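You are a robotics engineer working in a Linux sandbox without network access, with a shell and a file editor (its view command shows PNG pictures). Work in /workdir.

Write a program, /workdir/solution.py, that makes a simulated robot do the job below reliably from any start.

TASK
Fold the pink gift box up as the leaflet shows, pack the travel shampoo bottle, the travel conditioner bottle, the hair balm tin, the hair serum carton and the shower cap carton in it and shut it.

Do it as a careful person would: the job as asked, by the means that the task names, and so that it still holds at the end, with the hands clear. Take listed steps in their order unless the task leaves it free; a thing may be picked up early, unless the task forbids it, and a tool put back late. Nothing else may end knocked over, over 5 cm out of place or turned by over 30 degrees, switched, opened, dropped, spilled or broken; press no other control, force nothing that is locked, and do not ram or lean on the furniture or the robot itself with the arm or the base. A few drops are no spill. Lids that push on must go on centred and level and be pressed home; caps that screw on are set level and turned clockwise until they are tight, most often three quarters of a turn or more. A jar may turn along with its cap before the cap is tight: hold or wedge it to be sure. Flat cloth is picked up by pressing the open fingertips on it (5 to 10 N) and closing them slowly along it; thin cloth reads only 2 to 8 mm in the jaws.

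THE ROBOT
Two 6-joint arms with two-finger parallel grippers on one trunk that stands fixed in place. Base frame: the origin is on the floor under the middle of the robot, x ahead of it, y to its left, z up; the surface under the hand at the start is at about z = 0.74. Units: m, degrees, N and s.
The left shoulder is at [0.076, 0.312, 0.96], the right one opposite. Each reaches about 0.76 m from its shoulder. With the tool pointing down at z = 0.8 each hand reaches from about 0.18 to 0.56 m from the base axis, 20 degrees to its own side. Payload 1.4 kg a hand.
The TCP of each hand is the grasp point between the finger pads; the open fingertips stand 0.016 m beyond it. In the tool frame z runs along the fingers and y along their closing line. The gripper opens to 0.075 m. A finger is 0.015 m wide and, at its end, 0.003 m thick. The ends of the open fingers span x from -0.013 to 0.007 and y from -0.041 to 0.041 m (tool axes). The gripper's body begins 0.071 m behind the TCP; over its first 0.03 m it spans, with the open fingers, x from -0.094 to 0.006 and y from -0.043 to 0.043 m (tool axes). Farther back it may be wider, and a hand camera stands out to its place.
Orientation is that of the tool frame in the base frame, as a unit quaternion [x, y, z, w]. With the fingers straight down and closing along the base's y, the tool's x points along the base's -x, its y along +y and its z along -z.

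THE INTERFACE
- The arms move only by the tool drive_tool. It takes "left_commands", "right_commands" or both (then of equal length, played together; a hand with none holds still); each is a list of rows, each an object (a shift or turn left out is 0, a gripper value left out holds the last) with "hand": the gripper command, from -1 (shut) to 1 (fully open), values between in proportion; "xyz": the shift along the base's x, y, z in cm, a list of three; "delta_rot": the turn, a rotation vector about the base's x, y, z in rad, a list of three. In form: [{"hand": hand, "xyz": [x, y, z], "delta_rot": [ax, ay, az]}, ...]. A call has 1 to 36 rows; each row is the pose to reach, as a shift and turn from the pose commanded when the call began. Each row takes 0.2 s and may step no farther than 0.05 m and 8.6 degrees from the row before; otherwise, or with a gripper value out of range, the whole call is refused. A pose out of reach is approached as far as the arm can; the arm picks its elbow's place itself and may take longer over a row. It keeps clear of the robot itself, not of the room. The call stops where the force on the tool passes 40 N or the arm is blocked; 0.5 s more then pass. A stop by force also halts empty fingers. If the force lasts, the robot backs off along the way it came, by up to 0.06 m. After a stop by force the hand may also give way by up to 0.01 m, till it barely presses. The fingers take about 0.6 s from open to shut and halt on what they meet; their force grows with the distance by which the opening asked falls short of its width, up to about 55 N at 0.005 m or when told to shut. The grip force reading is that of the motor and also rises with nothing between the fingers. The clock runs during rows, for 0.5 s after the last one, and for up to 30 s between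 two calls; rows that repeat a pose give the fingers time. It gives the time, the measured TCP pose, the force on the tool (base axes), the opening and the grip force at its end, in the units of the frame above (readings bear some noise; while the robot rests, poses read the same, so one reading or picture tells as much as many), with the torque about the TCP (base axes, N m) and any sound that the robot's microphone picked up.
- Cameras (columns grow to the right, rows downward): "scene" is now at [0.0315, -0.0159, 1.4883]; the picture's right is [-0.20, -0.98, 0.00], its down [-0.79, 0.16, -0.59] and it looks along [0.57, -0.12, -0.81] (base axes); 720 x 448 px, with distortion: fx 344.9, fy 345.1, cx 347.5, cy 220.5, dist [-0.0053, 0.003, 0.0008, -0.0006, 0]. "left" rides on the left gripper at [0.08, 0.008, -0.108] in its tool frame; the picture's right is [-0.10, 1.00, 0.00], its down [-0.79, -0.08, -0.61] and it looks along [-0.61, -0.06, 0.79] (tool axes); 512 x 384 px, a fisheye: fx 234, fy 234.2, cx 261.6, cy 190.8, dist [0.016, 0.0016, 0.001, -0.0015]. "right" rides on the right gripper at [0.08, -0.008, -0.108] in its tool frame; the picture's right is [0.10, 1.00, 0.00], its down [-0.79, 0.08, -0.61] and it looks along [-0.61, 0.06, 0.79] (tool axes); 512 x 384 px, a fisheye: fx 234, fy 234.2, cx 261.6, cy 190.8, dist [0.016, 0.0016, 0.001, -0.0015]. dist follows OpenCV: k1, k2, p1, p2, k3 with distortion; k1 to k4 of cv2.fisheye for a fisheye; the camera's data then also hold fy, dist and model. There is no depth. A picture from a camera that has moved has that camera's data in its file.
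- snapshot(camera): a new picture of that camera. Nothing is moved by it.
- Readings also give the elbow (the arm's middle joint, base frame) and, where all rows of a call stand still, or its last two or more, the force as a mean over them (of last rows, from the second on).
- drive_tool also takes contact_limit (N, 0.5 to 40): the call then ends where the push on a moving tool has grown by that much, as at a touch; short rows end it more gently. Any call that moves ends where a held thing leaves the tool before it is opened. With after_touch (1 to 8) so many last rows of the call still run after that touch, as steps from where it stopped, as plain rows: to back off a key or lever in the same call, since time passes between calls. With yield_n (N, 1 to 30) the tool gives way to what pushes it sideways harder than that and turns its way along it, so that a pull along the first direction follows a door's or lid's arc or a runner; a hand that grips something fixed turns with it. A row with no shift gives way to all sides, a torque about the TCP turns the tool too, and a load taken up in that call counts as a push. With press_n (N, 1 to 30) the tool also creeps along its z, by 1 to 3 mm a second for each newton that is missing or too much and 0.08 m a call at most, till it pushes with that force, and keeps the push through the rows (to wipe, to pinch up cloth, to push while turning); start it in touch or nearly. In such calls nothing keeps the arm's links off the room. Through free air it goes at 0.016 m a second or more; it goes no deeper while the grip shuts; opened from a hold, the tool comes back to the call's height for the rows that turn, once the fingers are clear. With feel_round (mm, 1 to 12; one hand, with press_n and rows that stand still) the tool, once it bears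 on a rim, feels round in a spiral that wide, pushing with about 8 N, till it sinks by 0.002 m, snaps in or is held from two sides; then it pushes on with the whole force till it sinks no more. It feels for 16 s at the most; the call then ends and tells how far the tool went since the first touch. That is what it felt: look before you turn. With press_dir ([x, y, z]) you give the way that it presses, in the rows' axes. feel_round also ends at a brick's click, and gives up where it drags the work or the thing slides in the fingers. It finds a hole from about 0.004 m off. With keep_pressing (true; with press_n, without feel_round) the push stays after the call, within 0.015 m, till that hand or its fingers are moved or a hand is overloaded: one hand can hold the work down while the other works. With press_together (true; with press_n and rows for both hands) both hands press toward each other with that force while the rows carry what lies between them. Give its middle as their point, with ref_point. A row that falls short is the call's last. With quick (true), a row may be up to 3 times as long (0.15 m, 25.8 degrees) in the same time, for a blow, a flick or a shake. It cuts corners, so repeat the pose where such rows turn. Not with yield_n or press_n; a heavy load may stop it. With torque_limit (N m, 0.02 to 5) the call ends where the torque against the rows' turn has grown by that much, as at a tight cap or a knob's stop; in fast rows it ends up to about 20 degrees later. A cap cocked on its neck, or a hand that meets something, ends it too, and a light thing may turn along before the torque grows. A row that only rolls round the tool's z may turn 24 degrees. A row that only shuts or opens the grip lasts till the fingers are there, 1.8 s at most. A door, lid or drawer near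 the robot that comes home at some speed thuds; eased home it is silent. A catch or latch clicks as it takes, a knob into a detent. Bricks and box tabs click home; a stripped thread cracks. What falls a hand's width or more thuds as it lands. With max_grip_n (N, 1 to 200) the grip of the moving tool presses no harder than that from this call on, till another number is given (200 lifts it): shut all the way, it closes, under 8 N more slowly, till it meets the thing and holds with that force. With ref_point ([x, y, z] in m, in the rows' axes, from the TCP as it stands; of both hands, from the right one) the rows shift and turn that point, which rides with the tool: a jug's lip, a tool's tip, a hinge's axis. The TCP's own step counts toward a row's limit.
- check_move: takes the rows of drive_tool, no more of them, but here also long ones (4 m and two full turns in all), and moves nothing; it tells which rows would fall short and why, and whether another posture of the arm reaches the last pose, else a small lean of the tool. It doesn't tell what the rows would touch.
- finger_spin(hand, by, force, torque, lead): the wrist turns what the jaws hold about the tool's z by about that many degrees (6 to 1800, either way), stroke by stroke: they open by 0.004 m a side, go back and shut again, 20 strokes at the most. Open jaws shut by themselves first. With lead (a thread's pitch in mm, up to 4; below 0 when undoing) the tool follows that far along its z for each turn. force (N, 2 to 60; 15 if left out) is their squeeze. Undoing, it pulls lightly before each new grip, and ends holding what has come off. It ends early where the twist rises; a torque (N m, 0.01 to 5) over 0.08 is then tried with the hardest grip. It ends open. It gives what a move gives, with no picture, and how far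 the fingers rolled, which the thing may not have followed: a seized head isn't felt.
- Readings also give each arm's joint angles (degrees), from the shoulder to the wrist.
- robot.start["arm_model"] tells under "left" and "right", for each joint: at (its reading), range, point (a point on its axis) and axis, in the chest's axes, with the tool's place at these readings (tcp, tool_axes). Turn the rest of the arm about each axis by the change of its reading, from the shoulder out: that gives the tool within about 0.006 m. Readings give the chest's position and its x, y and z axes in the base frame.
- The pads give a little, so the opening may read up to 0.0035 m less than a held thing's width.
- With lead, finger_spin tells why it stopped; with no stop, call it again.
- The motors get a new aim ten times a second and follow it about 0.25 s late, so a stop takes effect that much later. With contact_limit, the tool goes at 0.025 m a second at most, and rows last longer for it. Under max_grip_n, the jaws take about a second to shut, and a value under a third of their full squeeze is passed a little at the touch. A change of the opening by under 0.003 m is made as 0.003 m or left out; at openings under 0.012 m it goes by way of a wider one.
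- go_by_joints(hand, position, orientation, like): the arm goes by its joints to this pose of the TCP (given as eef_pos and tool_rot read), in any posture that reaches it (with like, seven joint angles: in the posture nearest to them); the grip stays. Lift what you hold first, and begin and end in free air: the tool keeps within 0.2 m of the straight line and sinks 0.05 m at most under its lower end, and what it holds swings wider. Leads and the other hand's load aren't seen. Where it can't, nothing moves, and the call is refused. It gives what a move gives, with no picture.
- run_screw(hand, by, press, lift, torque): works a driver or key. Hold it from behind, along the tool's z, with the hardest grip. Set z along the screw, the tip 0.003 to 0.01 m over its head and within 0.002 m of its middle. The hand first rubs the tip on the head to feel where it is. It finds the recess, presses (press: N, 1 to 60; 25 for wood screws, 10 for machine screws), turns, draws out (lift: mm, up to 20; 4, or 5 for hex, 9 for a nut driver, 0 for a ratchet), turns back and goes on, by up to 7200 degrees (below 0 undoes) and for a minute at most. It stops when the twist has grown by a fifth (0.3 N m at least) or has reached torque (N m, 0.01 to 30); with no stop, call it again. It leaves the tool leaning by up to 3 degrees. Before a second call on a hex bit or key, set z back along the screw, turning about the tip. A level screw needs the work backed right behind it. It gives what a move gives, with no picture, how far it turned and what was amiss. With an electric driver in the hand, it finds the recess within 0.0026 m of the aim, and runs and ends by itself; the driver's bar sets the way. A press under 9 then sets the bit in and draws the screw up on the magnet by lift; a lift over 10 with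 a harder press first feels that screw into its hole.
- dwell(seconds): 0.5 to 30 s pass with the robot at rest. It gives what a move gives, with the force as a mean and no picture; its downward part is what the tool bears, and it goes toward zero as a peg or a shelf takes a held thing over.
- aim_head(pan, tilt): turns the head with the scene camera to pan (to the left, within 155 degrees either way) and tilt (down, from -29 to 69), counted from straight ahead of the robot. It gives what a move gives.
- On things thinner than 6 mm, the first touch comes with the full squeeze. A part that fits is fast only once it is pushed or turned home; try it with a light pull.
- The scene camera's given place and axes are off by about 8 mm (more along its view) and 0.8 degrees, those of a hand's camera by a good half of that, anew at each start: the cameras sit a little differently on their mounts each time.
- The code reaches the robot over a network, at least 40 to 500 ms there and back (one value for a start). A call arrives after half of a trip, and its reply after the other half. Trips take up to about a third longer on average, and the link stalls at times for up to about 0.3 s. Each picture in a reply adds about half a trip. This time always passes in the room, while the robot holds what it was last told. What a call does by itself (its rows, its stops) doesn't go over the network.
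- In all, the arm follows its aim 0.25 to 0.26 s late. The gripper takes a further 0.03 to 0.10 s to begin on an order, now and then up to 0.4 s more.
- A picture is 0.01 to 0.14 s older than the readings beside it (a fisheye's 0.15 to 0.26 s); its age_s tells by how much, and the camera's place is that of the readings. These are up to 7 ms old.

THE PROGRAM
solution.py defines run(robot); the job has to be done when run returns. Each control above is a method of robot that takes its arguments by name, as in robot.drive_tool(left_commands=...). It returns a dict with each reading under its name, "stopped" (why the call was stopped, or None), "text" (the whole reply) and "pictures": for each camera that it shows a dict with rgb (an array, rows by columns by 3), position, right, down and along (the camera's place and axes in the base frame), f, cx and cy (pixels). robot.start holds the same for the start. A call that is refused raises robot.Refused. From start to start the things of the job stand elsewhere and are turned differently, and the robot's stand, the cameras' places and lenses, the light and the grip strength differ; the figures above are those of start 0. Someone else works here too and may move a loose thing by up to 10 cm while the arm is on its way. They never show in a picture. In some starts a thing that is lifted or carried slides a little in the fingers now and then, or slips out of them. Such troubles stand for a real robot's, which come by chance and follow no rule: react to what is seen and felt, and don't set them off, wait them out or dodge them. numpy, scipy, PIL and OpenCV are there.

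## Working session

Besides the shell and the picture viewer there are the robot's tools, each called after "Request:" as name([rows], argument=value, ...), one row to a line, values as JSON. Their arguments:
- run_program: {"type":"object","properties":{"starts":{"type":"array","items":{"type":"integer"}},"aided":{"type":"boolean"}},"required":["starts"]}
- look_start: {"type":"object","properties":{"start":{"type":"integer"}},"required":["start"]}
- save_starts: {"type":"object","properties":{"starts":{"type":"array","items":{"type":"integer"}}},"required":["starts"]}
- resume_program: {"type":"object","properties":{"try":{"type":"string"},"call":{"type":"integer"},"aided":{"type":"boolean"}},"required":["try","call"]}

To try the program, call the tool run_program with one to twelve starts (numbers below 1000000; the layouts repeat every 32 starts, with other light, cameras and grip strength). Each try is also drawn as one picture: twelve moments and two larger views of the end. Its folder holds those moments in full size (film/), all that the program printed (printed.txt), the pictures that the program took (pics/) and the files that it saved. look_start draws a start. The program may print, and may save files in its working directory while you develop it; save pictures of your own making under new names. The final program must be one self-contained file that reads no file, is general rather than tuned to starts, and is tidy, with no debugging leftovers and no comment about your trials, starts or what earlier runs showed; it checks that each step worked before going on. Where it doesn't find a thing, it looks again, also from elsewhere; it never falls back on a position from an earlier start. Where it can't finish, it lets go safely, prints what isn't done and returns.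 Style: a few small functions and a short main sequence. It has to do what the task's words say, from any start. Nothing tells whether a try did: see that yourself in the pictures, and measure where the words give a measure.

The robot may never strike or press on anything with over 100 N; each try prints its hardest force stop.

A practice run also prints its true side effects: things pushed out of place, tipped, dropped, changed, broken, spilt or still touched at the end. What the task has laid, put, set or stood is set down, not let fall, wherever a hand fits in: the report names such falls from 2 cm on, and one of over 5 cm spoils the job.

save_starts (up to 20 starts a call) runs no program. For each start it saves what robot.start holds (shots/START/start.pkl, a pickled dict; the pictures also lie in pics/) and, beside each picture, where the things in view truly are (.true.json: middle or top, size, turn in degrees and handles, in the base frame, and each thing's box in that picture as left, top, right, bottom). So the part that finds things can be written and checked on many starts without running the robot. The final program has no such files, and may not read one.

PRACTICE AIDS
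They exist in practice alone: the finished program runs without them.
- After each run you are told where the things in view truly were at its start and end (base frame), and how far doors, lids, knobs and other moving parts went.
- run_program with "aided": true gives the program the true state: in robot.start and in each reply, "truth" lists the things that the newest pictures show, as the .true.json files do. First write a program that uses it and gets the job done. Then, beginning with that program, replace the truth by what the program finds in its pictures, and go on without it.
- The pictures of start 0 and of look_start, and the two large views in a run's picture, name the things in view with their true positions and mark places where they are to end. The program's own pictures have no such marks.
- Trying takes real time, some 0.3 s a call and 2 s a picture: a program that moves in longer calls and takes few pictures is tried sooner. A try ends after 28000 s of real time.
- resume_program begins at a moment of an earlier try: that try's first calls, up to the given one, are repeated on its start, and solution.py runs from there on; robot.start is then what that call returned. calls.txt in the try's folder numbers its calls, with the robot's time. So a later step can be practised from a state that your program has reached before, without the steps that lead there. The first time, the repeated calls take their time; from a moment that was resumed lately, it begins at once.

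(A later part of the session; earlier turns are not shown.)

Request:
run_program(starts=[8,9,10,11,12,13,14,15,16,17,18,19], aided=true)

```text
start 8: the program ran to its end; ended at 574 s after 318 calls; force stops 1, the hardest at 40 N; side effects: none; picture: runs/069_start8/film.png
truly, at the start (base frame, m): pink gift box middle [0.465, -0.19, 0.741], turned -168.0 degrees; travel shampoo bottle middle [0.543, 0.07, 0.75], turned -33.0 degrees; pink gift box inside top [0.465, -0.192, 0.743], turned -168.0 degrees; travel conditioner bottle middle [0.388, 0.108, 0.75], turned 5.0 degrees; hair balm tin middle [0.374, 0.209, 0.75], turned -166.0 degrees; hair serum carton middle [0.67, 0.049, 0.75], turned 102.0 degrees; shower cap carton middle [0.593, 0.213, 0.749], turned 61.0 degrees; pink gift box right front ear middle [0.328, -0.104, 0.741], turned to -0.0 degrees (shut 90.0, open 0.0); pink gift box right side middle [0.351, -0.214, 0.741], turned to 0.0 degrees (shut 90.0, open 0.0); pink gift box front wall middle [0.442, -0.081, 0.741], turned to -0.0 degrees (shut 90.0, open 0.0); pink gift box wall top middle [0.436, -0.054, 0.741], turned to -0.0 degrees (shut 90.0, open 0.0); pink gift box inner wall middle [0.43, -0.027, 0.741], turned to 0.0 degrees (shut 90.0, open 0.0); pink gift box right back ear middle [0.374, -0.323, 0.741], turned to 0.0 degrees (shut 90.0, open 0.0); pink gift box back wall middle [0.488, -0.299, 0.741], turned to -0.0 degrees (shut 90.0, open 0.0); pink gift box left front ear middle [0.555, -0.056, 0.741], turned to -0.0 degrees (shut 90.0, open 0.0); pink gift box left side middle [0.578, -0.166, 0.741], turned to 0.0 degrees (shut 90.0, open 0.0)
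truly, at the end (base frame, m): pink gift box middle [0.485, -0.01, 0.741], turned 152.0 degrees; travel shampoo bottle middle [0.454, 0.191, 0.75], turned -89.0 degrees; pink gift box inside top [0.484, -0.011, 0.743], turned 152.0 degrees; travel conditioner bottle middle [0.303, 0.188, 0.75], turned -89.0 degrees; hair balm tin middle [0.374, 0.209, 0.75], turned -166.0 degrees; hair serum carton middle [0.67, 0.049, 0.75], turned 102.0 degrees; shower cap carton middle [0.593, 0.213, 0.749], turned 61.0 degrees; pink gift box lid flap middle [0.38, -0.207, 0.906], turned to -35.4 degrees (shut 90.0, open 0.0); red switch cap middle [0.5, -0.635, 0.747], turned -90.0 degrees; blue switch cap middle [0.47, -0.7, 0.747], turned -90.0 degrees; pink gift box lid middle [0.405, -0.16, 0.823], turned to 54.2 degrees (shut 90.0, open 0.0); pink gift box left lid wing middle [0.495, -0.193, 0.834], turned to 64.3 degrees (shut 90.0, open 0.0); pink gift box right lid wing middle [0.327, -0.103, 0.834], turned to 64.7 degrees (shut 90.0, open 0.0); hairdryer fan motor middle [0.575, -0.715, 0.772], turned -90.0 degrees; copper heater coil middle [0.625, -0.635, 0.774], turned -90.0 degrees
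truly, parts that move: pink gift box right front ear turns from 90 (shut) to 0 (open) degrees: -0 at the start, -15.8 to 160 on the way, 89.6 at the end; pink gift box right side turns from 90 (shut) to 0 (open) degrees: 0 at the start, -0.1 to 143.7 on the way, 90.2 at the end; pink gift box front wall turns from 90 (shut) to 0 (open) degrees: -0 at the start, -0 to 91 on the way, 89.5 at the end; pink gift box wall top turns from 90 (shut) to 0 (open) degrees: -0 at the start, -0.3 to 98 on the way, 80.8 at the end; pink gift box inner wall turns from 90 (shut) to 0 (open) degrees: 0 at the start, 0 to 108.5 on the way, 98.2 at the end; pink gift box right back ear turns from 90 (shut) to 0 (open) degrees: 0 at the start, -16.1 to 169.3 on the way, 93.2 at the end; pink gift box back wall turns from 90 (shut) to 0 (open) degrees: -0 at the start, -0.1 to 36.8 on the way, 9.8 at the end; pink gift box left front ear turns from 90 (shut) to 0 (open) degrees: -0 at the start, -10 to 170.6 on the way, 89.6 at the end
Stopped: four tries to fold the flap failed. Not done: fold the flap, crease the far wing, crease the near wing, set the box down, pack the items, shut the lid

start 9: the program ran to its end; ended at 755 s after 356 calls; force stops 0; side effects: none; picture: runs/069_start9/film.png
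truly, at the start (base frame, m): pink gift box middle [0.459, -0.259, 0.741], turned 171.0 degrees; travel shampoo bottle middle [0.476, 0.023, 0.75], turned 14.0 degrees; pink gift box inside top [0.459, -0.26, 0.743], turned 171.0 degrees; travel conditioner bottle middle [0.289, 0.045, 0.75], turned -62.0 degrees; hair balm tin middle [0.377, 0.112, 0.75], turned 84.0 degrees; hair serum carton middle [0.5, 0.225, 0.75], turned -154.0 degrees; shower cap carton middle [0.626, 0.143, 0.749], turned -52.0 degrees; pink gift box right front ear middle [0.362, -0.129, 0.741], turned to -0.0 degrees (shut 90.0, open 0.0); pink gift box right side middle [0.344, -0.24, 0.741], turned to 0.0 degrees (shut 90.0, open 0.0); pink gift box wall top middle [0.481, -0.121, 0.741], turned to -0.0 degrees (shut 90.0, open 0.0); pink gift box front wall middle [0.477, -0.149, 0.741], turned to -0.0 degrees (shut 90.0, open 0.0); pink gift box inner wall middle [0.485, -0.094, 0.741], turned to -0.0 degrees (shut 90.0, open 0.0); pink gift box right back ear middle [0.327, -0.349, 0.741], turned to 0.0 degrees (shut 90.0, open 0.0); pink gift box left front ear middle [0.591, -0.166, 0.741], turned to -0.0 degrees (shut 90.0, open 0.0); pink gift box back wall middle [0.441, -0.368, 0.741], turned to -0.0 degrees (shut 90.0, open 0.0); pink gift box left side middle [0.573, -0.277, 0.741], turned to 0.0 degrees (shut 90.0, open 0.0)
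truly, at the end (base frame, m): pink gift box middle [0.482, -0.013, 0.741], turned 151.0 degrees; travel shampoo bottle middle [0.384, 0.267, 0.75], turned -91.0 degrees; pink gift box inside top [0.481, -0.015, 0.743], turned 151.0 degrees; travel conditioner bottle middle [0.312, 0.184, 0.75], turned -90.0 degrees; hair balm tin middle [0.386, 0.18, 0.75], turned 25.0 degrees; hair serum carton middle [0.5, 0.225, 0.75], turned -154.0 degrees; shower cap carton middle [0.313, 0.277, 0.749], turned -91.0 degrees; pink gift box lid flap middle [0.363, -0.226, 0.89], turned to -51.1 degrees (shut 90.0, open 0.0); red switch cap middle [0.45, -0.685, 0.747], turned -90.0 degrees; blue switch cap middle [0.42, -0.75, 0.747], turned -90.0 degrees; pink gift box lid middle [0.395, -0.17, 0.82], turned to 44.9 degrees (shut 90.0, open 0.0); pink gift box left lid wing middle [0.484, -0.205, 0.832], turned to 65.1 degrees (shut 90.0, open 0.0); copper heater coil middle [0.575, -0.685, 0.774], turned -90.0 degrees; pink gift box right lid wing middle [0.318, -0.113, 0.832], turned to 65.3 degrees (shut 90.0, open 0.0); hairdryer fan motor middle [0.525, -0.765, 0.772], turned -90.0 degrees
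truly, parts that move: pink gift box right front ear turns from 90 (shut) to 0 (open) degrees: -0 at the start, -20.1 to 163.1 on the way, 89.6 at the end; pink gift box right side turns from 90 (shut) to 0 (open) degrees: 0 at the start, -0.1 to 143.5 on the way, 89.5 at the end; pink gift box wall top turns from 90 (shut) to 0 (open) degrees: -0 at the start, -0.2 to 96.9 on the way, 82.7 at the end; pink gift box front wall turns from 90 (shut) to 0 (open) degrees: -0 at the start, -0.1 to 91 on the way, 89.5 at the end; pink gift box inner wall turns from 90 (shut) to 0 (open) degrees: -0 at the start, -0 to 108.3 on the way, 96.4 at the end; pink gift box right back ear turns from 90 (shut) to 0 (open) degrees: 0 at the start, -20.1 to 170.9 on the way, 94 at the end; pink gift box left front ear turns from 90 (shut) to 0 (open) degrees: -0 at the start, -14.3 to 168.9 on the way, 89.6 at the end; pink gift box back wall turns from 90 (shut) to 0 (open) degrees: -0 at the start, -0.1 to 42.6 on the way, 12 at the end
Stopped: four tries to fold the flap failed. Not done: fold the flap, crease the far wing, crease the near wing, set the box down, pack the items, shut the lid

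start 10: the program ran to its end; ended at 755 s after 380 calls; force stops 4, the hardest at 40 N; side effects: none; picture: runs/069_start10/film.png
truly, at the start (base frame, m): pink gift box middle [0.489, -0.312, 0.741], turned 152.0 degrees; travel shampoo bottle middle [0.445, -0.049, 0.75], turned -75.0 degrees; pink gift box inside top [0.488, -0.313, 0.743], turned 152.0 degrees; travel conditioner bottle middle [0.549, 0.0, 0.75], turned -87.0 degrees; hair balm tin middle [0.489, 0.153, 0.75], turned -98.0 degrees; hair serum carton middle [0.704, 0.039, 0.75], turned -93.0 degrees; shower cap carton middle [0.603, 0.101, 0.749], turned 19.0 degrees; pink gift box right side middle [0.387, -0.256, 0.741], turned to 0.0 degrees (shut 90.0, open 0.0); pink gift box right front ear middle [0.441, -0.157, 0.741], turned to -0.0 degrees (shut 90.0, open 0.0); pink gift box right back ear middle [0.334, -0.354, 0.741], turned to 0.0 degrees (shut 90.0, open 0.0); pink gift box front wall middle [0.542, -0.214, 0.741], turned to -0.0 degrees (shut 90.0, open 0.0); pink gift box back wall middle [0.436, -0.409, 0.741], turned to -0.0 degrees (shut 90.0, open 0.0); pink gift box wall top middle [0.555, -0.189, 0.741], turned to -0.0 degrees (shut 90.0, open 0.0); pink gift box right lid wing middle [0.291, -0.455, 0.741], turned to 0.0 degrees (shut 90.0, open 0.0); pink gift box inner wall middle [0.568, -0.165, 0.741], turned to 0.0 degrees (shut 90.0, open 0.0); pink gift box lid middle [0.386, -0.503, 0.741], turned to 0.0 degrees (shut 90.0, open 0.0)
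truly, at the end (base frame, m): pink gift box middle [0.397, -0.115, 0.741], turned 176.0 degrees; travel shampoo bottle middle [0.378, 0.188, 0.75], turned -91.0 degrees; pink gift box inside top [0.396, -0.117, 0.743], turned 176.0 degrees; travel conditioner bottle middle [0.303, 0.254, 0.75], turned -91.0 degrees; hair balm tin middle [0.302, 0.168, 0.75], turned -169.0 degrees; hair serum carton middle [0.704, 0.039, 0.75], turned -93.0 degrees; shower cap carton middle [0.445, 0.165, 0.749], turned -90.0 degrees; pink gift box lid flap middle [0.377, -0.385, 0.877], turned to 0.2 degrees (shut 90.0, open 0.0); pink gift box right lid wing middle [0.277, -0.304, 0.811], turned to 1.0 degrees (shut 90.0, open 0.0); pink gift box lid middle [0.383, -0.31, 0.809], turned to 27.6 degrees (shut 90.0, open 0.0); pink gift box left lid wing middle [0.488, -0.319, 0.811], turned to 0.2 degrees (shut 90.0, open 0.0); pink gift box right back ear middle [0.327, -0.192, 0.766], turned to 93.6 degrees (shut 90.0, open 0.0); red switch cap middle [0.5, -0.685, 0.747], turned -90.0 degrees; pink gift box back wall middle [0.389, -0.226, 0.748], turned to 14.5 degrees (shut 90.0, open 0.0); blue switch cap middle [0.47, -0.75, 0.747], turned -90.0 degrees; pink gift box left back ear middle [0.455, -0.204, 0.767], turned to 88.6 degrees (shut 90.0, open 0.0)
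truly, parts that move: pink gift box right side turns from 90 (shut) to 0 (open) degrees: 0 at the start, -0.1 to 142.9 on the way, 89.6 at the end; pink gift box right front ear turns from 90 (shut) to 0 (open) degrees: -0 at the start, -18.5 to 161.9 on the way, 89.6 at the end; pink gift box right back ear turns from 90 (shut) to 0 (open) degrees: 0 at the start, -18.5 to 169.2 on the way, 93.6 at the end; pink gift box front wall turns from 90 (shut) to 0 (open) degrees: -0 at the start, -0.1 to 90.9 on the way, 89.5 at the end; pink gift box back wall turns from 90 (shut) to 0 (open) degrees: -0 at the start, -0.1 to 70.3 on the way, 14.5 at the end; pink gift box wall top turns from 90 (shut) to 0 (open) degrees: -0 at the start, -0 to 97.5 on the way, 80.8 at the end; pink gift box right lid wing turns from 90 (shut) to 0 (open) degrees: 0 at the start, 0 to 1.3 on the way, 1 at the end; pink gift box inner wall turns from 90 (shut) to 0 (open) degrees: 0 at the start, 0 to 107.9 on the way, 98.3 at the end
Stopped: four tries to raise the back wall failed. Not done: raise the back wall, fold the far wing, fold the near wing, fold the flap, crease the far wing, crease the near wing, set the box down, pack the items, shut the lid

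start 11: the program ran to its end; ended at 596 s after 326 calls; force stops 0; side effects: none; picture: runs/069_start11/film.png
truly, at the start (base frame, m): pink gift box middle [0.382, -0.1, 0.741], turned 149.0 degrees; travel shampoo bottle middle [0.544, 0.126, 0.75], turned 162.0 degrees; pink gift box inside top [0.381, -0.101, 0.743], turned 149.0 degrees; travel conditioner bottle middle [0.294, 0.149, 0.75], turned 92.0 degrees; hair balm tin middle [0.658, 0.285, 0.75], turned 15.0 degrees; hair serum carton middle [0.477, 0.277, 0.75], turned -10.0 degrees; shower cap carton middle [0.67, 0.173, 0.749], turned -123.0 degrees; pink gift box right side middle [0.282, -0.041, 0.741], turned to 0.0 degrees (shut 90.0, open 0.0); pink gift box right back ear middle [0.226, -0.136, 0.741], turned to 0.0 degrees (shut 90.0, open 0.0); pink gift box right front ear middle [0.339, 0.056, 0.741], turned to -0.0 degrees (shut 90.0, open 0.0); pink gift box back wall middle [0.325, -0.196, 0.741], turned to -0.0 degrees (shut 90.0, open 0.0); pink gift box front wall middle [0.439, -0.004, 0.741], turned to -0.0 degrees (shut 90.0, open 0.0); pink gift box wall top middle [0.453, 0.02, 0.741], turned to -0.0 degrees (shut 90.0, open 0.0); pink gift box inner wall middle [0.467, 0.044, 0.741], turned to 0.0 degrees (shut 90.0, open 0.0); pink gift box right lid wing middle [0.179, -0.236, 0.741], turned to 0.0 degrees (shut 90.0, open 0.0); pink gift box left side middle [0.482, -0.159, 0.741], turned to 0.0 degrees (shut 90.0, open 0.0)
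truly, at the end (base frame, m): pink gift box middle [0.399, -0.112, 0.742], turned 175.0 degrees; travel shampoo bottle middle [0.316, 0.281, 0.75], turned 89.0 degrees; pink gift box inside top [0.399, -0.113, 0.743], turned 175.0 degrees; travel conditioner bottle middle [0.372, 0.192, 0.75], turned 90.0 degrees; hair balm tin middle [0.658, 0.285, 0.75], turned 15.0 degrees; hair serum carton middle [0.477, 0.277, 0.75], turned -10.0 degrees; shower cap carton middle [0.67, 0.173, 0.749], turned -123.0 degrees; pink gift box lid flap middle [0.373, -0.429, 0.742], turned to 0.2 degrees (shut 90.0, open 0.0); pink gift box right lid wing middle [0.276, -0.323, 0.742], turned to 1.4 degrees (shut 90.0, open 0.0); blue switch cap middle [0.42, -0.6, 0.747], turned -90.0 degrees; red switch cap middle [0.45, -0.535, 0.747], turned -90.0 degrees; pink gift box lid middle [0.382, -0.328, 0.741], turned to 0.0 degrees (shut 90.0, open 0.0); pink gift box right back ear middle [0.294, -0.214, 0.765], turned to -6.2 degrees (shut 90.0, open 0.0); hairdryer fan motor middle [0.525, -0.615, 0.772], turned -90.0 degrees; pink gift box left lid wing middle [0.487, -0.34, 0.742], turned to 0.2 degrees (shut 90.0, open 0.0); copper heater coil middle [0.575, -0.535, 0.774], turned -90.0 degrees
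truly, parts that move: pink gift box right side turns from 90 (shut) to 0 (open) degrees: 0 at the start, -0.1 to 143.4 on the way, 83.7 at the end; pink gift box right back ear turns from 90 (shut) to 0 (open) degrees: 0 at the start, -19.6 to 0.2 on the way, -6.2 at the end; pink gift box right front ear turns from 90 (shut) to 0 (open) degrees: -0 at the start, -19.7 to 163.5 on the way, 88.8 at the end; pink gift box back wall turns from 90 (shut) to 0 (open) degrees: -0 at the start, -0.1 to 12.4 on the way, -0 at the end; pink gift box front wall turns from 90 (shut) to 0 (open) degrees: -0 at the start, -0.3 to 91.2 on the way, 39 at the end; pink gift box wall top turns from 90 (shut) to 0 (open) degrees: -0 at the start, -0 to 97.4 on the way, 23.7 at the end; pink gift box inner wall turns from 90 (shut) to 0 (open) degrees: 0 at the start, 0 to 119.5 on the way, 56 at the end; pink gift box right lid wing turns from 90 (shut) to 0 (open) degrees: 0 at the start, 0 to 1.4 on the way, 1.4 at the end
Stopped: four tries to fold the front wall failed. Not done: fold the front wall, fold the near back ear, fold the far back ear, raise the back wall, fold the far wing, fold the near wing, fold the flap, crease the far wing, crease the near wing, set the box down, pack the items, shut the lid

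start 12: the program ran to its end; ended at 840 s after 431 calls; force stops 8, the hardest at 48 N; side effects: none; picture: runs/069_start12/film.png
truly, at the start (base frame, m): pink gift box middle [0.487, -0.28, 0.741], turned -177.0 degrees; travel shampoo bottle middle [0.405, -0.04, 0.75], turned -32.0 degrees; pink gift box inside top [0.487, -0.281, 0.743], turned -177.0 degrees; travel conditioner bottle middle [0.386, 0.117, 0.75], turned -26.0 degrees; hair balm tin middle [0.481, 0.189, 0.75], turned 82.0 degrees; hair serum carton middle [0.669, -0.019, 0.75], turned 142.0 degrees; shower cap carton middle [0.508, 0.02, 0.749], turned 129.0 degrees; pink gift box right front ear middle [0.364, -0.174, 0.741], turned to -0.0 degrees (shut 90.0, open 0.0); pink gift box right side middle [0.371, -0.287, 0.741], turned to 0.0 degrees (shut 90.0, open 0.0); pink gift box inner wall middle [0.477, -0.113, 0.741], turned to -0.0 degrees (shut 90.0, open 0.0); pink gift box front wall middle [0.48, -0.169, 0.741], turned to -0.0 degrees (shut 90.0, open 0.0); pink gift box wall top middle [0.479, -0.141, 0.741], turned to -0.0 degrees (shut 90.0, open 0.0); pink gift box right back ear middle [0.378, -0.397, 0.741], turned to 0.0 degrees (shut 90.0, open 0.0); pink gift box back wall middle [0.494, -0.391, 0.741], turned to -0.0 degrees (shut 90.0, open 0.0); pink gift box left front ear middle [0.596, -0.16, 0.741], turned to -0.0 degrees (shut 90.0, open 0.0); pink gift box left side middle [0.603, -0.273, 0.741], turned to 0.0 degrees (shut 90.0, open 0.0)
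truly, at the end (base frame, m): pink gift box middle [0.475, -0.012, 0.741], turned 152.0 degrees; travel shampoo bottle middle [0.379, 0.192, 0.75], turned -90.0 degrees; pink gift box inside top [0.474, -0.013, 0.743], turned 152.0 degrees; travel conditioner bottle middle [0.307, 0.208, 0.75], turned -89.0 degrees; hair balm tin middle [0.481, 0.189, 0.75], turned 82.0 degrees; hair serum carton middle [0.442, 0.274, 0.75], turned 90.0 degrees; shower cap carton middle [0.374, 0.283, 0.749], turned 89.0 degrees; pink gift box lid flap middle [0.362, -0.221, 0.899], turned to -53.7 degrees (shut 90.0, open 0.0); red switch cap middle [0.45, -0.685, 0.747], turned -90.0 degrees; blue switch cap middle [0.42, -0.75, 0.747], turned -90.0 degrees; pink gift box lid middle [0.391, -0.166, 0.828], turned to 38.3 degrees (shut 90.0, open 0.0); pink gift box left lid wing middle [0.481, -0.199, 0.84], turned to 65.2 degrees (shut 90.0, open 0.0); copper heater coil middle [0.575, -0.685, 0.774], turned -90.0 degrees; pink gift box right lid wing middle [0.314, -0.109, 0.84], turned to 65.4 degrees (shut 90.0, open 0.0); hairdryer fan motor middle [0.525, -0.765, 0.772], turned -90.0 degrees
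truly, parts that move: pink gift box right front ear turns from 90 (shut) to 0 (open) degrees: -0 at the start, -18.6 to 163.4 on the way, 89.6 at the end; pink gift box right side turns from 90 (shut) to 0 (open) degrees: 0 at the start, -0.1 to 143 on the way, 89.4 at the end; pink gift box inner wall turns from 90 (shut) to 0 (open) degrees: -0 at the start, -0 to 109 on the way, 96.3 at the end; pink gift box front wall turns from 90 (shut) to 0 (open) degrees: -0 at the start, -0.1 to 90.9 on the way, 89.5 at the end; pink gift box wall top turns from 90 (shut) to 0 (open) degrees: -0 at the start, -0 to 96.6 on the way, 82.8 at the end; pink gift box right back ear turns from 90 (shut) to 0 (open) degrees: 0 at the start, -18.6 to 167.1 on the way, 92.4 at the end; pink gift box back wall turns from 90 (shut) to 0 (open) degrees: -0 at the start, -0.1 to 61.8 on the way, 20.2 at the end; pink gift box left front ear turns from 90 (shut) to 0 (open) degrees: -0 at the start, -9.9 to 169.6 on the way, 89.6 at the end
Stopped: four tries to fold the flap failed. Not done: fold the flap, crease the far wing, crease the near wing, set the box down, pack the items, shut the lid

start 13: the program ran to its end; ended at 839 s after 442 calls; force stops 0; side effects: none; picture: runs/069_start13/film.png
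truly, at the start (base frame, m): pink gift box middle [0.484, -0.276, 0.741], turned 157.0 degrees; travel shampoo bottle middle [0.389, -0.022, 0.75], turned 43.0 degrees; pink gift box inside top [0.483, -0.277, 0.743], turned 157.0 degrees; travel conditioner bottle middle [0.416, 0.14, 0.75], turned 98.0 degrees; hair balm tin middle [0.541, 0.178, 0.75], turned 43.0 degrees; hair serum carton middle [0.593, -0.044, 0.75], turned -30.0 degrees; shower cap carton middle [0.712, 0.114, 0.749], turned 37.0 degrees; pink gift box right side middle [0.377, -0.231, 0.741], turned to 0.0 degrees (shut 90.0, open 0.0); pink gift box right front ear middle [0.421, -0.127, 0.741], turned to -0.0 degrees (shut 90.0, open 0.0); pink gift box right back ear middle [0.334, -0.333, 0.741], turned to 0.0 degrees (shut 90.0, open 0.0); pink gift box front wall middle [0.527, -0.173, 0.741], turned to -0.0 degrees (shut 90.0, open 0.0); pink gift box wall top middle [0.538, -0.148, 0.741], turned to -0.0 degrees (shut 90.0, open 0.0); pink gift box inner wall middle [0.548, -0.122, 0.741], turned to -0.0 degrees (shut 90.0, open 0.0); pink gift box back wall middle [0.441, -0.379, 0.741], turned to -0.0 degrees (shut 90.0, open 0.0); pink gift box right lid wing middle [0.301, -0.438, 0.741], turned to 0.0 degrees (shut 90.0, open 0.0); pink gift box lid middle [0.4, -0.476, 0.741], turned to 0.0 degrees (shut 90.0, open 0.0)
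truly, at the end (base frame, m): pink gift box middle [0.47, -0.013, 0.741], turned 151.0 degrees; travel shampoo bottle middle [0.377, 0.192, 0.75], turned -91.0 degrees; pink gift box inside top [0.469, -0.015, 0.743], turned 151.0 degrees; travel conditioner bottle middle [0.301, 0.195, 0.75], turned 90.0 degrees; hair balm tin middle [0.541, 0.178, 0.75], turned 43.0 degrees; hair serum carton middle [0.445, 0.185, 0.75], turned -91.0 degrees; shower cap carton middle [0.712, 0.114, 0.749], turned 37.0 degrees; pink gift box lid flap middle [0.353, -0.225, 0.897], turned to -53.8 degrees (shut 90.0, open 0.0); pink gift box lid middle [0.385, -0.168, 0.829], turned to 33.4 degrees (shut 90.0, open 0.0); red switch cap middle [0.5, -0.685, 0.747], turned -90.0 degrees; pink gift box left lid wing middle [0.474, -0.203, 0.841], turned to 65.0 degrees (shut 90.0, open 0.0); blue switch cap middle [0.47, -0.75, 0.747], turned -90.0 degrees; pink gift box right lid wing middle [0.308, -0.111, 0.841], turned to 65.4 degrees (shut 90.0, open 0.0)
truly, parts that move: pink gift box right side turns from 90 (shut) to 0 (open) degrees: 0 at the start, -0.2 to 142.7 on the way, 89 at the end; pink gift box right front ear turns from 90 (shut) to 0 (open) degrees: -0 at the start, -17.9 to 162.8 on the way, 89.6 at the end; pink gift box right back ear turns from 90 (shut) to 0 (open) degrees: 0 at the start, -17.9 to 166.8 on the way, 93 at the end; pink gift box front wall turns from 90 (shut) to 0 (open) degrees: -0 at the start, -0.1 to 91 on the way, 89.6 at the end; pink gift box wall top turns from 90 (shut) to 0 (open) degrees: -0 at the start, -0 to 95.5 on the way, 77.3 at the end; pink gift box inner wall turns from 90 (shut) to 0 (open) degrees: -0 at the start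, -0 to 109.3 on the way, 101.6 at the end; pink gift box back wall turns from 90 (shut) to 0 (open) degrees: -0 at the start, -0.1 to 72.1 on the way, 23 at the end; pink gift box right lid wing turns from 90 (shut) to 0 (open) degrees: 0 at the start, 0 to 125.7 on the way, 65.4 at the end
Stopped: four tries to fold the flap failed. Not done: fold the flap, crease the far wing, crease the near wing, set the box down, pack the items, shut the lid

start 14: the program ran to its end; ended at 865 s after 411 calls; force stops 0; side effects: none; picture: runs/069_start14/film.png
truly, at the start (base frame, m): pink gift box middle [0.409, -0.271, 0.741], turned 148.0 degrees; travel shampoo bottle middle [0.418, 0.202, 0.75], turned 23.0 degrees; pink gift box inside top [0.408, -0.272, 0.743], turned 148.0 degrees; travel conditioner bottle middle [0.32, -0.002, 0.75], turned 92.0 degrees; hair balm tin middle [0.556, 0.166, 0.75], turned 41.0 degrees; hair serum carton middle [0.406, -0.007, 0.75], turned -168.0 degrees; shower cap carton middle [0.644, 0.03, 0.749], turned 20.0 degrees; pink gift box right side middle [0.31, -0.209, 0.741], turned to 0.0 degrees (shut 90.0, open 0.0); pink gift box right front ear middle [0.37, -0.114, 0.741], turned to -0.0 degrees (shut 90.0, open 0.0); pink gift box front wall middle [0.468, -0.177, 0.741], turned to -0.0 degrees (shut 90.0, open 0.0); pink gift box right back ear middle [0.252, -0.303, 0.741], turned to 0.0 degrees (shut 90.0, open 0.0); pink gift box wall top middle [0.482, -0.153, 0.741], turned to -0.0 degrees (shut 90.0, open 0.0); pink gift box back wall middle [0.35, -0.365, 0.741], turned to -0.0 degrees (shut 90.0, open 0.0); pink gift box inner wall middle [0.497, -0.13, 0.741], turned to 0.0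 degrees (shut 90.0, open 0.0); pink gift box left side middle [0.507, -0.333, 0.741], turned to 0.0 degrees (shut 90.0, open 0.0); pink gift box left front ear middle [0.567, -0.237, 0.741], turned to -0.0 degrees (shut 90.0, open 0.0)
truly, at the end (base frame, m): pink gift box middle [0.475, -0.007, 0.741], turned 152.0 degrees; travel shampoo bottle middle [0.418, 0.202, 0.75], turned 23.0 degrees; pink gift box inside top [0.474, -0.008, 0.743], turned 152.0 degrees; travel conditioner bottle middle [0.301, 0.195, 0.75], turned 90.0 degrees; hair balm tin middle [0.424, 0.27, 0.75], turned -33.0 degrees; hair serum carton middle [0.358, 0.273, 0.75], turned 90.0 degrees; shower cap carton middle [0.511, 0.175, 0.749], turned -90.0 degrees; pink gift box lid flap middle [0.364, -0.217, 0.9], turned to -53.0 degrees (shut 90.0, open 0.0); red switch cap middle [0.45, -0.685, 0.747], turned -90.0 degrees; blue switch cap middle [0.42, -0.75, 0.747], turned -90.0 degrees; pink gift box lid middle [0.393, -0.161, 0.829], turned to 37.6 degrees (shut 90.0, open 0.0); pink gift box left lid wing middle [0.484, -0.194, 0.841], turned to 65.2 degrees (shut 90.0, open 0.0); copper heater coil middle [0.575, -0.685, 0.774], turned -90.0 degrees; pink gift box right lid wing middle [0.315, -0.106, 0.841], turned to 65.7 degrees (shut 90.0, open 0.0); hairdryer fan motor middle [0.525, -0.765, 0.772], turned -90.0 degrees
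truly, parts that move: pink gift box right side turns from 90 (shut) to 0 (open) degrees: 0 at the start, -0.1 to 143.6 on the way, 89.9 at the end; pink gift box right front ear turns from 90 (shut) to 0 (open) degrees: -0 at the start, -15.8 to 162.8 on the way, 89.6 at the end; pink gift box front wall turns from 90 (shut) to 0 (open) degrees: -0 at the start, -0.1 to 90.9 on the way, 89.5 at the end; pink gift box right back ear turns from 90 (shut) to 0 (open) degrees: 0 at the start, -16.1 to 169 on the way, 94.1 at the end; pink gift box wall top turns from 90 (shut) to 0 (open) degrees: -0 at the start, -0 to 97.3 on the way, 80.1 at the end; pink gift box back wall turns from 90 (shut) to 0 (open) degrees: -0 at the start, -1.8 to 73.2 on the way, 21 at the end; pink gift box inner wall turns from 90 (shut) to 0 (open) degrees: 0 at the start, 0 to 108.9 on the way, 99 at the end; pink gift box left side turns from 90 (shut) to 0 (open) degrees: 0 at the start, 0 to 141 on the way, 88.8 at the end
Stopped: four tries to fold the flap failed. Not done: fold the flap, crease the far wing, crease the near wing, set the box down, pack the items, shut the lid

start 15: the program ran to its end; ended at 725 s after 383 calls; force stops 0; side effects: none; picture: runs/069_start15/film.png
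truly, at the start (base frame, m): pink gift box middle [0.514, -0.231, 0.741], turned 172.0 degrees; travel shampoo bottle middle [0.668, 0.043, 0.75], turned -154.0 degrees; pink gift box inside top [0.514, -0.232, 0.743], turned 172.0 degrees; travel conditioner bottle middle [0.603, 0.182, 0.75], turned 174.0 degrees; hair balm tin middle [0.426, 0.183, 0.75], turned 86.0 degrees; hair serum carton middle [0.527, 0.093, 0.75], turned 117.0 degrees; shower cap carton middle [0.41, 0.052, 0.749], turned -159.0 degrees; pink gift box right front ear middle [0.416, -0.102, 0.741], turned to -0.0 degrees (shut 90.0, open 0.0); pink gift box right side middle [0.4, -0.213, 0.741], turned to 0.0 degrees (shut 90.0, open 0.0); pink gift box front wall middle [0.531, -0.12, 0.741], turned to -0.0 degrees (shut 90.0, open 0.0); pink gift box wall top middle [0.535, -0.093, 0.741], turned to -0.0 degrees (shut 90.0, open 0.0); pink gift box inner wall middle [0.539, -0.066, 0.741], turned to -0.0 degrees (shut 90.0, open 0.0); pink gift box right back ear middle [0.384, -0.323, 0.741], turned to 0.0 degrees (shut 90.0, open 0.0)
truly, at the end (base frame, m): pink gift box middle [0.469, -0.017, 0.741], turned 152.0 degrees; travel shampoo bottle middle [0.298, 0.268, 0.75], turned 89.0 degrees; pink gift box inside top [0.469, -0.018, 0.743], turned 152.0 degrees; travel conditioner bottle middle [0.603, 0.182, 0.75], turned 174.0 degrees; hair balm tin middle [0.426, 0.183, 0.75], turned 86.0 degrees; hair serum carton middle [0.365, 0.182, 0.75], turned 90.0 degrees; shower cap carton middle [0.298, 0.173, 0.749], turned 90.0 degrees; pink gift box lid flap middle [0.359, -0.225, 0.899], turned to -53.8 degrees (shut 90.0, open 0.0); red switch cap middle [0.5, -0.635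, 0.747], turned -90.0 degrees; blue switch cap middle [0.47, -0.7, 0.747], turned -90.0 degrees; pink gift box lid middle [0.388, -0.171, 0.826], turned to 43.0 degrees (shut 90.0, open 0.0); pink gift box left lid wing middle [0.478, -0.204, 0.838], turned to 64.8 degrees (shut 90.0, open 0.0); pink gift box right lid wing middle [0.31, -0.115, 0.838], turned to 64.6 degrees (shut 90.0, open 0.0); hairdryer fan motor middle [0.575, -0.715, 0.772], turned -90.0 degrees; copper heater coil middle [0.625, -0.635, 0.774], turned -90.0 degrees
truly, parts that move: pink gift box right front ear turns from 90 (shut) to 0 (open) degrees: -0 at the start, -18.3 to 163.5 on the way, 89.6 at the end; pink gift box right side turns from 90 (shut) to 0 (open) degrees: 0 at the start, -0.1 to 142.9 on the way, 89.4 at the end; pink gift box front wall turns from 90 (shut) to 0 (open) degrees: -0 at the start, -0.1 to 91 on the way, 89.5 at the end; pink gift box wall top turns from 90 (shut) to 0 (open) degrees: -0 at the start, -0 to 96.6 on the way, 79.2 at the end; pink gift box inner wall turns from 90 (shut) to 0 (open) degrees: -0 at the start, -0 to 108.6 on the way, 99.8 at the end; pink gift box right back ear turns from 90 (shut) to 0 (open) degrees: 0 at the start, -18.3 to 169.4 on the way, 92.7 at the end; pink gift box right lid wing turns from 90 (shut) to 0 (open) degrees: 0 at the start, 0 to 124.4 on the way, 64.6 at the end; pink gift box lid flap turns from 90 (shut) to 0 (open) degrees: 0 at the start, -119.4 to 1.5 on the way, -53.8 at the end
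Stopped: four tries to fold the flap failed. Not done: fold the flap, crease the far wing, crease the near wing, set the box down, pack the items, shut the lid

start 16: the program ran to its end; ended at 499 s after 286 calls; force stops 1, the hardest at 40 N; side effects: none; picture: runs/069_start16/film.png
truly, at the start (base frame, m): pink gift box middle [0.504, -0.108, 0.741], turned 160.0 degrees; travel shampoo bottle middle [0.458, 0.319, 0.75], turned 10.0 degrees; pink gift box inside top [0.503, -0.109, 0.743], turned 160.0 degrees; travel conditioner bottle middle [0.701, 0.22, 0.75], turned -111.0 degrees; hair balm tin middle [0.391, 0.143, 0.75], turned -99.0 degrees; hair serum carton middle [0.622, 0.255, 0.75], turned -64.0 degrees; shower cap carton middle [0.594, 0.388, 0.749], turned 41.0 degrees; pink gift box right side middle [0.395, -0.068, 0.741], turned to 0.0 degrees (shut 90.0, open 0.0); pink gift box right back ear middle [0.357, -0.172, 0.741], turned to 0.0 degrees (shut 90.0, open 0.0); pink gift box right front ear middle [0.433, 0.037, 0.741], turned to -0.0 degrees (shut 90.0, open 0.0); pink gift box right lid wing middle [0.329, -0.279, 0.741], turned to 0.0 degrees (shut 90.0, open 0.0); pink gift box back wall middle [0.466, -0.212, 0.741], turned to -0.0 degrees (shut 90.0, open 0.0); pink gift box front wall middle [0.542, -0.003, 0.741], turned to -0.0 degrees (shut 90.0, open 0.0); pink gift box wall top middle [0.551, 0.023, 0.741], turned to -0.0 degrees (shut 90.0, open 0.0); pink gift box inner wall middle [0.561, 0.049, 0.741], turned to 0.0 degrees (shut 90.0, open 0.0); pink gift box lid middle [0.43, -0.312, 0.741], turned to 0.0 degrees (shut 90.0, open 0.0)
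truly, at the end (base frame, m): pink gift box middle [0.404, -0.114, 0.741], turned 175.0 degrees; travel shampoo bottle middle [0.458, 0.319, 0.75], turned 10.0 degrees; pink gift box inside top [0.403, -0.116, 0.743], turned 175.0 degrees; travel conditioner bottle middle [0.701, 0.22, 0.75], turned -111.0 degrees; hair balm tin middle [0.305, 0.174, 0.75], turned -163.0 degrees; hair serum carton middle [0.622, 0.255, 0.75], turned -64.0 degrees; shower cap carton middle [0.594, 0.388, 0.749], turned 41.0 degrees; pink gift box lid flap middle [0.374, -0.432, 0.742], turned to 0.2 degrees (shut 90.0, open 0.0); pink gift box right lid wing middle [0.277, -0.324, 0.742], turned to 1.2 degrees (shut 90.0, open 0.0); pink gift box lid middle [0.383, -0.331, 0.742], turned to -0.3 degrees (shut 90.0, open 0.0); blue switch cap middle [0.47, -0.55, 0.747], turned -90.0 degrees; red switch cap middle [0.5, -0.485, 0.747], turned -90.0 degrees; pink gift box right back ear middle [0.297, -0.215, 0.766], turned to -4.3 degrees (shut 90.0, open 0.0); pink gift box left lid wing middle [0.488, -0.344, 0.742], turned to 0.5 degrees (shut 90.0, open 0.0); teal hairdryer housing middle [0.474, -0.711, 0.767], turned -86.0 degrees; hairdryer fan motor middle [0.575, -0.565, 0.772], turned -90.0 degrees
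truly, parts that move: pink gift box right side turns from 90 (shut) to 0 (open) degrees: 0 at the start, -0.1 to 142.6 on the way, 83 at the end; pink gift box right back ear turns from 90 (shut) to 0 (open) degrees: 0 at the start, -17.5 to 0.4 on the way, -4.3 at the end; pink gift box right front ear turns from 90 (shut) to 0 (open) degrees: -0 at the start, -17.5 to 163.3 on the way, 92.1 at the end; pink gift box right lid wing turns from 90 (shut) to 0 (open) degrees: 0 at the start, 0 to 1.3 on the way, 1.2 at the end; pink gift box back wall turns from 90 (shut) to 0 (open) degrees: -0 at the start, -0.1 to 11.2 on the way, 0.2 at the end; pink gift box front wall turns from 90 (shut) to 0 (open) degrees: -0 at the start, -0.1 to 91 on the way, 51.9 at the end; pink gift box wall top turns from 90 (shut) to 0 (open) degrees: -0 at the start, -0 to 96.2 on the way, 46 at the end; pink gift box inner wall turns from 90 (shut) to 0 (open) degrees: 0 at the start, 0 to 111 on the way, 59 at the end
Stopped: four tries to fold the front wall failed. Not done: fold the front wall, fold the near back ear, fold the far back ear, raise the back wall, fold the far wing, fold the near wing, fold the flap, crease the far wing, crease the near wing, set the box down, pack the items, shut the lid

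start 17: the program ran to its end; ended at 639 s after 357 calls; force stops 0; side effects: none; picture: runs/069_start17/film.png
truly, at the start (base frame, m): pink gift box middle [0.484, -0.224, 0.741], turned 172.0 degrees; travel shampoo bottle middle [0.48, 0.018, 0.75], turned -31.0 degrees; pink gift box inside top [0.484, -0.225, 0.743], turned 172.0 degrees; travel conditioner bottle middle [0.528, 0.264, 0.75], turned -114.0 degrees; hair balm tin middle [0.515, 0.145, 0.75], turned 138.0 degrees; hair serum carton middle [0.632, 0.093, 0.75], turned 8.0 degrees; shower cap carton middle [0.257, 0.07, 0.749], turned -82.0 degrees; pink gift box right front ear middle [0.384, -0.097, 0.741], turned to -0.0 degrees (shut 90.0, open 0.0); pink gift box right side middle [0.369, -0.208, 0.741], turned to 0.0 degrees (shut 90.0, open 0.0); pink gift box front wall middle [0.499, -0.113, 0.741], turned to -0.0 degrees (shut 90.0, open 0.0); pink gift box wall top middle [0.503, -0.086, 0.741], turned to -0.0 degrees (shut 90.0, open 0.0); pink gift box inner wall middle [0.506, -0.059, 0.741], turned to 0.0 degrees (shut 90.0, open 0.0); pink gift box right back ear middle [0.354, -0.318, 0.741], turned to 0.0 degrees (shut 90.0, open 0.0); pink gift box back wall middle [0.469, -0.334, 0.741], turned to -0.0 degrees (shut 90.0, open 0.0); pink gift box left front ear middle [0.614, -0.128, 0.741], turned to -0.0 degrees (shut 90.0, open 0.0); pink gift box left side middle [0.599, -0.239, 0.741], turned to 0.0 degrees (shut 90.0, open 0.0)
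truly, at the end (base frame, m): pink gift box middle [0.383, -0.11, 0.741], turned 176.0 degrees; travel shampoo bottle middle [0.29, 0.27, 0.75], turned -90.0 degrees; pink gift box inside top [0.383, -0.112, 0.743], turned 176.0 degrees; travel conditioner bottle middle [0.528, 0.264, 0.75], turned -114.0 degrees; hair balm tin middle [0.37, 0.172, 0.75], turned 62.0 degrees; hair serum carton middle [0.441, 0.19, 0.75], turned -91.0 degrees; shower cap carton middle [0.289, 0.177, 0.749], turned -90.0 degrees; pink gift box lid flap middle [0.36, -0.428, 0.742], turned to 0.3 degrees (shut 90.0, open 0.0); pink gift box right lid wing middle [0.261, -0.322, 0.742], turned to 1.1 degrees (shut 90.0, open 0.0); pink gift box lid middle [0.367, -0.327, 0.742], turned to -0.1 degrees (shut 90.0, open 0.0); red switch cap middle [0.45, -0.635, 0.747], turned -90.0 degrees; pink gift box right back ear middle [0.281, -0.214, 0.766], turned to -0.3 degrees (shut 90.0, open 0.0); pink gift box left lid wing middle [0.473, -0.338, 0.742], turned to 0.3 degrees (shut 90.0, open 0.0); pink gift box back wall middle [0.375, -0.221, 0.742], turned to 0.1 degrees (shut 90.0, open 0.0); pink gift box left back ear middle [0.47, -0.228, 0.766], turned to -0.4 degrees (shut 90.0, open 0.0); copper heater coil middle [0.575, -0.635, 0.774], turned -90.0 degrees
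truly, parts that move: pink gift box right front ear turns from 90 (shut) to 0 (open) degrees: -0 at the start, -13.5 to 163.9 on the way, 91.6 at the end; pink gift box right side turns from 90 (shut) to 0 (open) degrees: 0 at the start, -0.1 to 142.6 on the way, 83.7 at the end; pink gift box front wall turns from 90 (shut) to 0 (open) degrees: -0 at the start, -0 to 91 on the way, 48.9 at the end; pink gift box wall top turns from 90 (shut) to 0 (open) degrees: -0 at the start, -0.2 to 98.3 on the way, 51.2 at the end; pink gift box inner wall turns from 90 (shut) to 0 (open) degrees: 0 at the start, 0 to 111.2 on the way, 65.1 at the end; pink gift box right back ear turns from 90 (shut) to 0 (open) degrees: 0 at the start, -13.8 to 0.2 on the way, -0.3 at the end; pink gift box back wall turns from 90 (shut) to 0 (open) degrees: -0 at the start, -0.4 to 12.6 on the way, 0.1 at the end; pink gift box left front ear turns from 90 (shut) to 0 (open) degrees: -0 at the start, -11.8 to 169 on the way, 93.7 at the end
Stopped: four tries to fold the front wall failed. Not done: fold the front wall, fold the near back ear, fold the far back ear, raise the back wall, fold the far wing, fold the near wing, fold the flap, crease the far wing, crease the near wing, set the box down, pack the items, shut the lid

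start 18: the program ran to its end; ended at 321 s after 161 calls; force stops 0; side effects: none; picture: runs/069_start18/film.png
truly, at the start (base frame, m): pink gift box middle [0.5, -0.284, 0.741], turned -164.0 degrees; travel shampoo bottle middle [0.322, -0.051, 0.75], turned 116.0 degrees; pink gift box inside top [0.501, -0.285, 0.743], turned -164.0 degrees; travel conditioner bottle middle [0.611, 0.124, 0.75], turned 144.0 degrees; hair balm tin middle [0.478, 0.197, 0.75], turned 111.0 degrees; hair serum carton middle [0.585, 0.035, 0.75], turned 2.0 degrees; shower cap carton middle [0.387, 0.123, 0.749], turned -111.0 degrees; pink gift box right front ear middle [0.357, -0.209, 0.741], turned to -0.0 degrees (shut 90.0, open 0.0); pink gift box inner wall middle [0.453, -0.124, 0.741], turned to -0.0 degrees (shut 90.0, open 0.0); pink gift box wall top middle [0.461, -0.15, 0.741], turned to -0.0 degrees (shut 90.0, open 0.0); pink gift box front wall middle [0.469, -0.177, 0.741], turned to -0.0 degrees (shut 90.0, open 0.0); pink gift box right side middle [0.389, -0.317, 0.741], turned to 0.0 degrees (shut 90.0, open 0.0); pink gift box left front ear middle [0.58, -0.143, 0.741], turned to -0.0 degrees (shut 90.0, open 0.0); pink gift box right back ear middle [0.421, -0.423, 0.741], turned to 0.0 degrees (shut 90.0, open 0.0); pink gift box back wall middle [0.532, -0.391, 0.741], turned to -0.0 degrees (shut 90.0, open 0.0); pink gift box left side middle [0.612, -0.251, 0.741], turned to 0.0 degrees (shut 90.0, open 0.0)
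truly, at the end (base frame, m): pink gift box middle [0.395, -0.131, 0.742], turned 178.0 degrees; travel shampoo bottle middle [0.437, 0.276, 0.75], turned 90.0 degrees; pink gift box inside top [0.395, -0.133, 0.743], turned 178.0 degrees; travel conditioner bottle middle [0.611, 0.124, 0.75], turned 144.0 degrees; hair balm tin middle [0.478, 0.197, 0.75], turned 111.0 degrees; hair serum carton middle [0.509, 0.283, 0.75], turned -90.0 degrees; shower cap carton middle [0.363, 0.208, 0.749], turned -103.0 degrees; pink gift box lid flap middle [0.385, -0.45, 0.742], turned to 0.4 degrees (shut 90.0, open 0.0); pink gift box right lid wing middle [0.282, -0.348, 0.742], turned to 0.2 degrees (shut 90.0, open 0.0); pink gift box lid middle [0.388, -0.348, 0.741], turned to 0.0 degrees (shut 90.0, open 0.0); red switch cap middle [0.45, -0.685, 0.747], turned -90.0 degrees; pink gift box right back ear middle [0.276, -0.238, 0.742], turned to 0.1 degrees (shut 90.0, open 0.0); pink gift box left lid wing middle [0.494, -0.355, 0.742], turned to 0.5 degrees (shut 90.0, open 0.0); blue switch cap middle [0.42, -0.75, 0.747], turned -90.0 degrees; pink gift box back wall middle [0.392, -0.242, 0.742], turned to -0.0 degrees (shut 90.0, open 0.0); copper heater coil middle [0.575, -0.685, 0.774], turned -90.0 degrees
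truly, parts that move: pink gift box right front ear turns from 90 (shut) to 0 (open) degrees: -0 at the start, -0 to 0.1 on the way, 0.1 at the end; pink gift box inner wall turns from 90 (shut) to 0 (open) degrees: -0 at the start, -0 to 0.2 on the way, 0.2 at the end; pink gift box wall top turns from 90 (shut) to 0 (open) degrees: -0 at the start, -0.2 to -0 on the way, -0.2 at the end; pink gift box front wall turns from 90 (shut) to 0 (open) degrees: -0 at the start, -0 to -0 on the way, -0 at the end; pink gift box right side turns from 90 (shut) to 0 (open) degrees: 0 at the start, 0 to 0 on the way, 0 at the end; pink gift box left front ear turns from 90 (shut) to 0 (open) degrees: -0 at the start, -0 to -0 on the way, 0 at the end; pink gift box right back ear turns from 90 (shut) to 0 (open) degrees: 0 at the start, 0 to 0.1 on the way, 0.1 at the end; pink gift box back wall turns from 90 (shut) to 0 (open) degrees: -0 at the start, -0 to -0 on the way, -0 at the end
Stopped: the right arm could not be calibrated. Not done: calibrate the arms, fold the far side, fold the near side, fold the far front ear, fold the near front ear, fold the front wall, fold the near back ear, fold the far back ear, raise the back wall, fold the far wing, fold the near wing, fold the flap, crease the far wing, crease the near wing, set the box down, pack the items, shut the lid

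start 19: the program ran to its end; ended at 580 s after 311 calls; force stops 0; side effects: none; picture: runs/069_start19/film.png
truly, at the start (base frame, m): pink gift box middle [0.49, -0.18, 0.741], turned 164.0 degrees; travel shampoo bottle middle [0.31, 0.213, 0.75], turned -133.0 degrees; pink gift box inside top [0.49, -0.182, 0.743], turned 164.0 degrees; travel conditioner bottle middle [0.501, 0.088, 0.75], turned -84.0 degrees; hair balm tin middle [0.451, 0.305, 0.75], turned 131.0 degrees; hair serum carton middle [0.384, 0.073, 0.75], turned -89.0 degrees; shower cap carton middle [0.616, 0.204, 0.749], turned 163.0 degrees; pink gift box right side middle [0.379, -0.148, 0.741], turned to 0.0 degrees (shut 90.0, open 0.0); pink gift box right front ear middle [0.41, -0.04, 0.741], turned to -0.0 degrees (shut 90.0, open 0.0); pink gift box right back ear middle [0.348, -0.254, 0.741], turned to 0.0 degrees (shut 90.0, open 0.0); pink gift box front wall middle [0.521, -0.073, 0.741], turned to -0.0 degrees (shut 90.0, open 0.0); pink gift box wall top middle [0.529, -0.046, 0.741], turned to -0.0 degrees (shut 90.0, open 0.0); pink gift box inner wall middle [0.536, -0.02, 0.741], turned to -0.0 degrees (shut 90.0, open 0.0); pink gift box back wall middle [0.46, -0.287, 0.741], turned to -0.0 degrees (shut 90.0, open 0.0); pink gift box right lid wing middle [0.328, -0.363, 0.741], turned to 0.0 degrees (shut 90.0, open 0.0); pink gift box left side middle [0.602, -0.212, 0.741], turned to 0.0 degrees (shut 90.0, open 0.0)
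truly, at the end (base frame, m): pink gift box middle [0.402, -0.116, 0.741], turned 175.0 degrees; travel shampoo bottle middle [0.31, 0.213, 0.75], turned -133.0 degrees; pink gift box inside top [0.401, -0.118, 0.743], turned 175.0 degrees; travel conditioner bottle middle [0.475, 0.196, 0.75], turned -91.0 degrees; hair balm tin middle [0.451, 0.305, 0.75], turned 131.0 degrees; hair serum carton middle [0.402, 0.179, 0.75], turned -91.0 degrees; shower cap carton middle [0.616, 0.204, 0.749], turned 163.0 degrees; pink gift box lid flap middle [0.373, -0.434, 0.742], turned to 0.2 degrees (shut 90.0, open 0.0); pink gift box right lid wing middle [0.276, -0.326, 0.742], turned to 1.2 degrees (shut 90.0, open 0.0); pink gift box lid middle [0.382, -0.333, 0.742], turned to -0.1 degrees (shut 90.0, open 0.0); red switch cap middle [0.45, -0.635, 0.747], turned -90.0 degrees; blue switch cap middle [0.42, -0.7, 0.747], turned -90.0 degrees; pink gift box right back ear middle [0.297, -0.218, 0.766], turned to -2.9 degrees (shut 90.0, open 0.0); pink gift box left lid wing middle [0.487, -0.346, 0.742], turned to 0.3 degrees (shut 90.0, open 0.0); pink gift box back wall middle [0.392, -0.227, 0.742], turned to 0.1 degrees (shut 90.0, open 0.0); copper heater coil middle [0.575, -0.635, 0.774], turned -90.0 degrees
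truly, parts that move: pink gift box right side turns from 90 (shut) to 0 (open) degrees: 0 at the start, -0.1 to 142.1 on the way, 84.2 at the end; pink gift box right front ear turns from 90 (shut) to 0 (open) degrees: -0 at the start, -16.3 to 163.6 on the way, 90.1 at the end; pink gift box right back ear turns from 90 (shut) to 0 (open) degrees: 0 at the start, -16.3 to 0.1 on the way, -2.9 at the end; pink gift box front wall turns from 90 (shut) to 0 (open) degrees: -0 at the start, -0.4 to 90.9 on the way, 49.7 at the end; pink gift box wall top turns from 90 (shut) to 0 (open) degrees: -0 at the start, -0.2 to 97.5 on the way, 51.8 at the end; pink gift box inner wall turns from 90 (shut) to 0 (open) degrees: -0 at the start, -0 to 110.9 on the way, 64.1 at the end; pink gift box back wall turns from 90 (shut) to 0 (open) degrees: -0 at the start, -0.1 to 12 on the way, 0.1 at the end; pink gift box right lid wing turns from 90 (shut) to 0 (open) degrees: 0 at the start, 0 to 1.3 on the way, 1.2 at the end
Stopped: four tries to fold the front wall failed. Not done: fold the front wall, fold the near back ear, fold the far back ear, raise the back wall, fold the far wing, fold the near wing, fold the flap, crease the far wing, crease the near wing, set the box down, pack the items, shut the lid
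```

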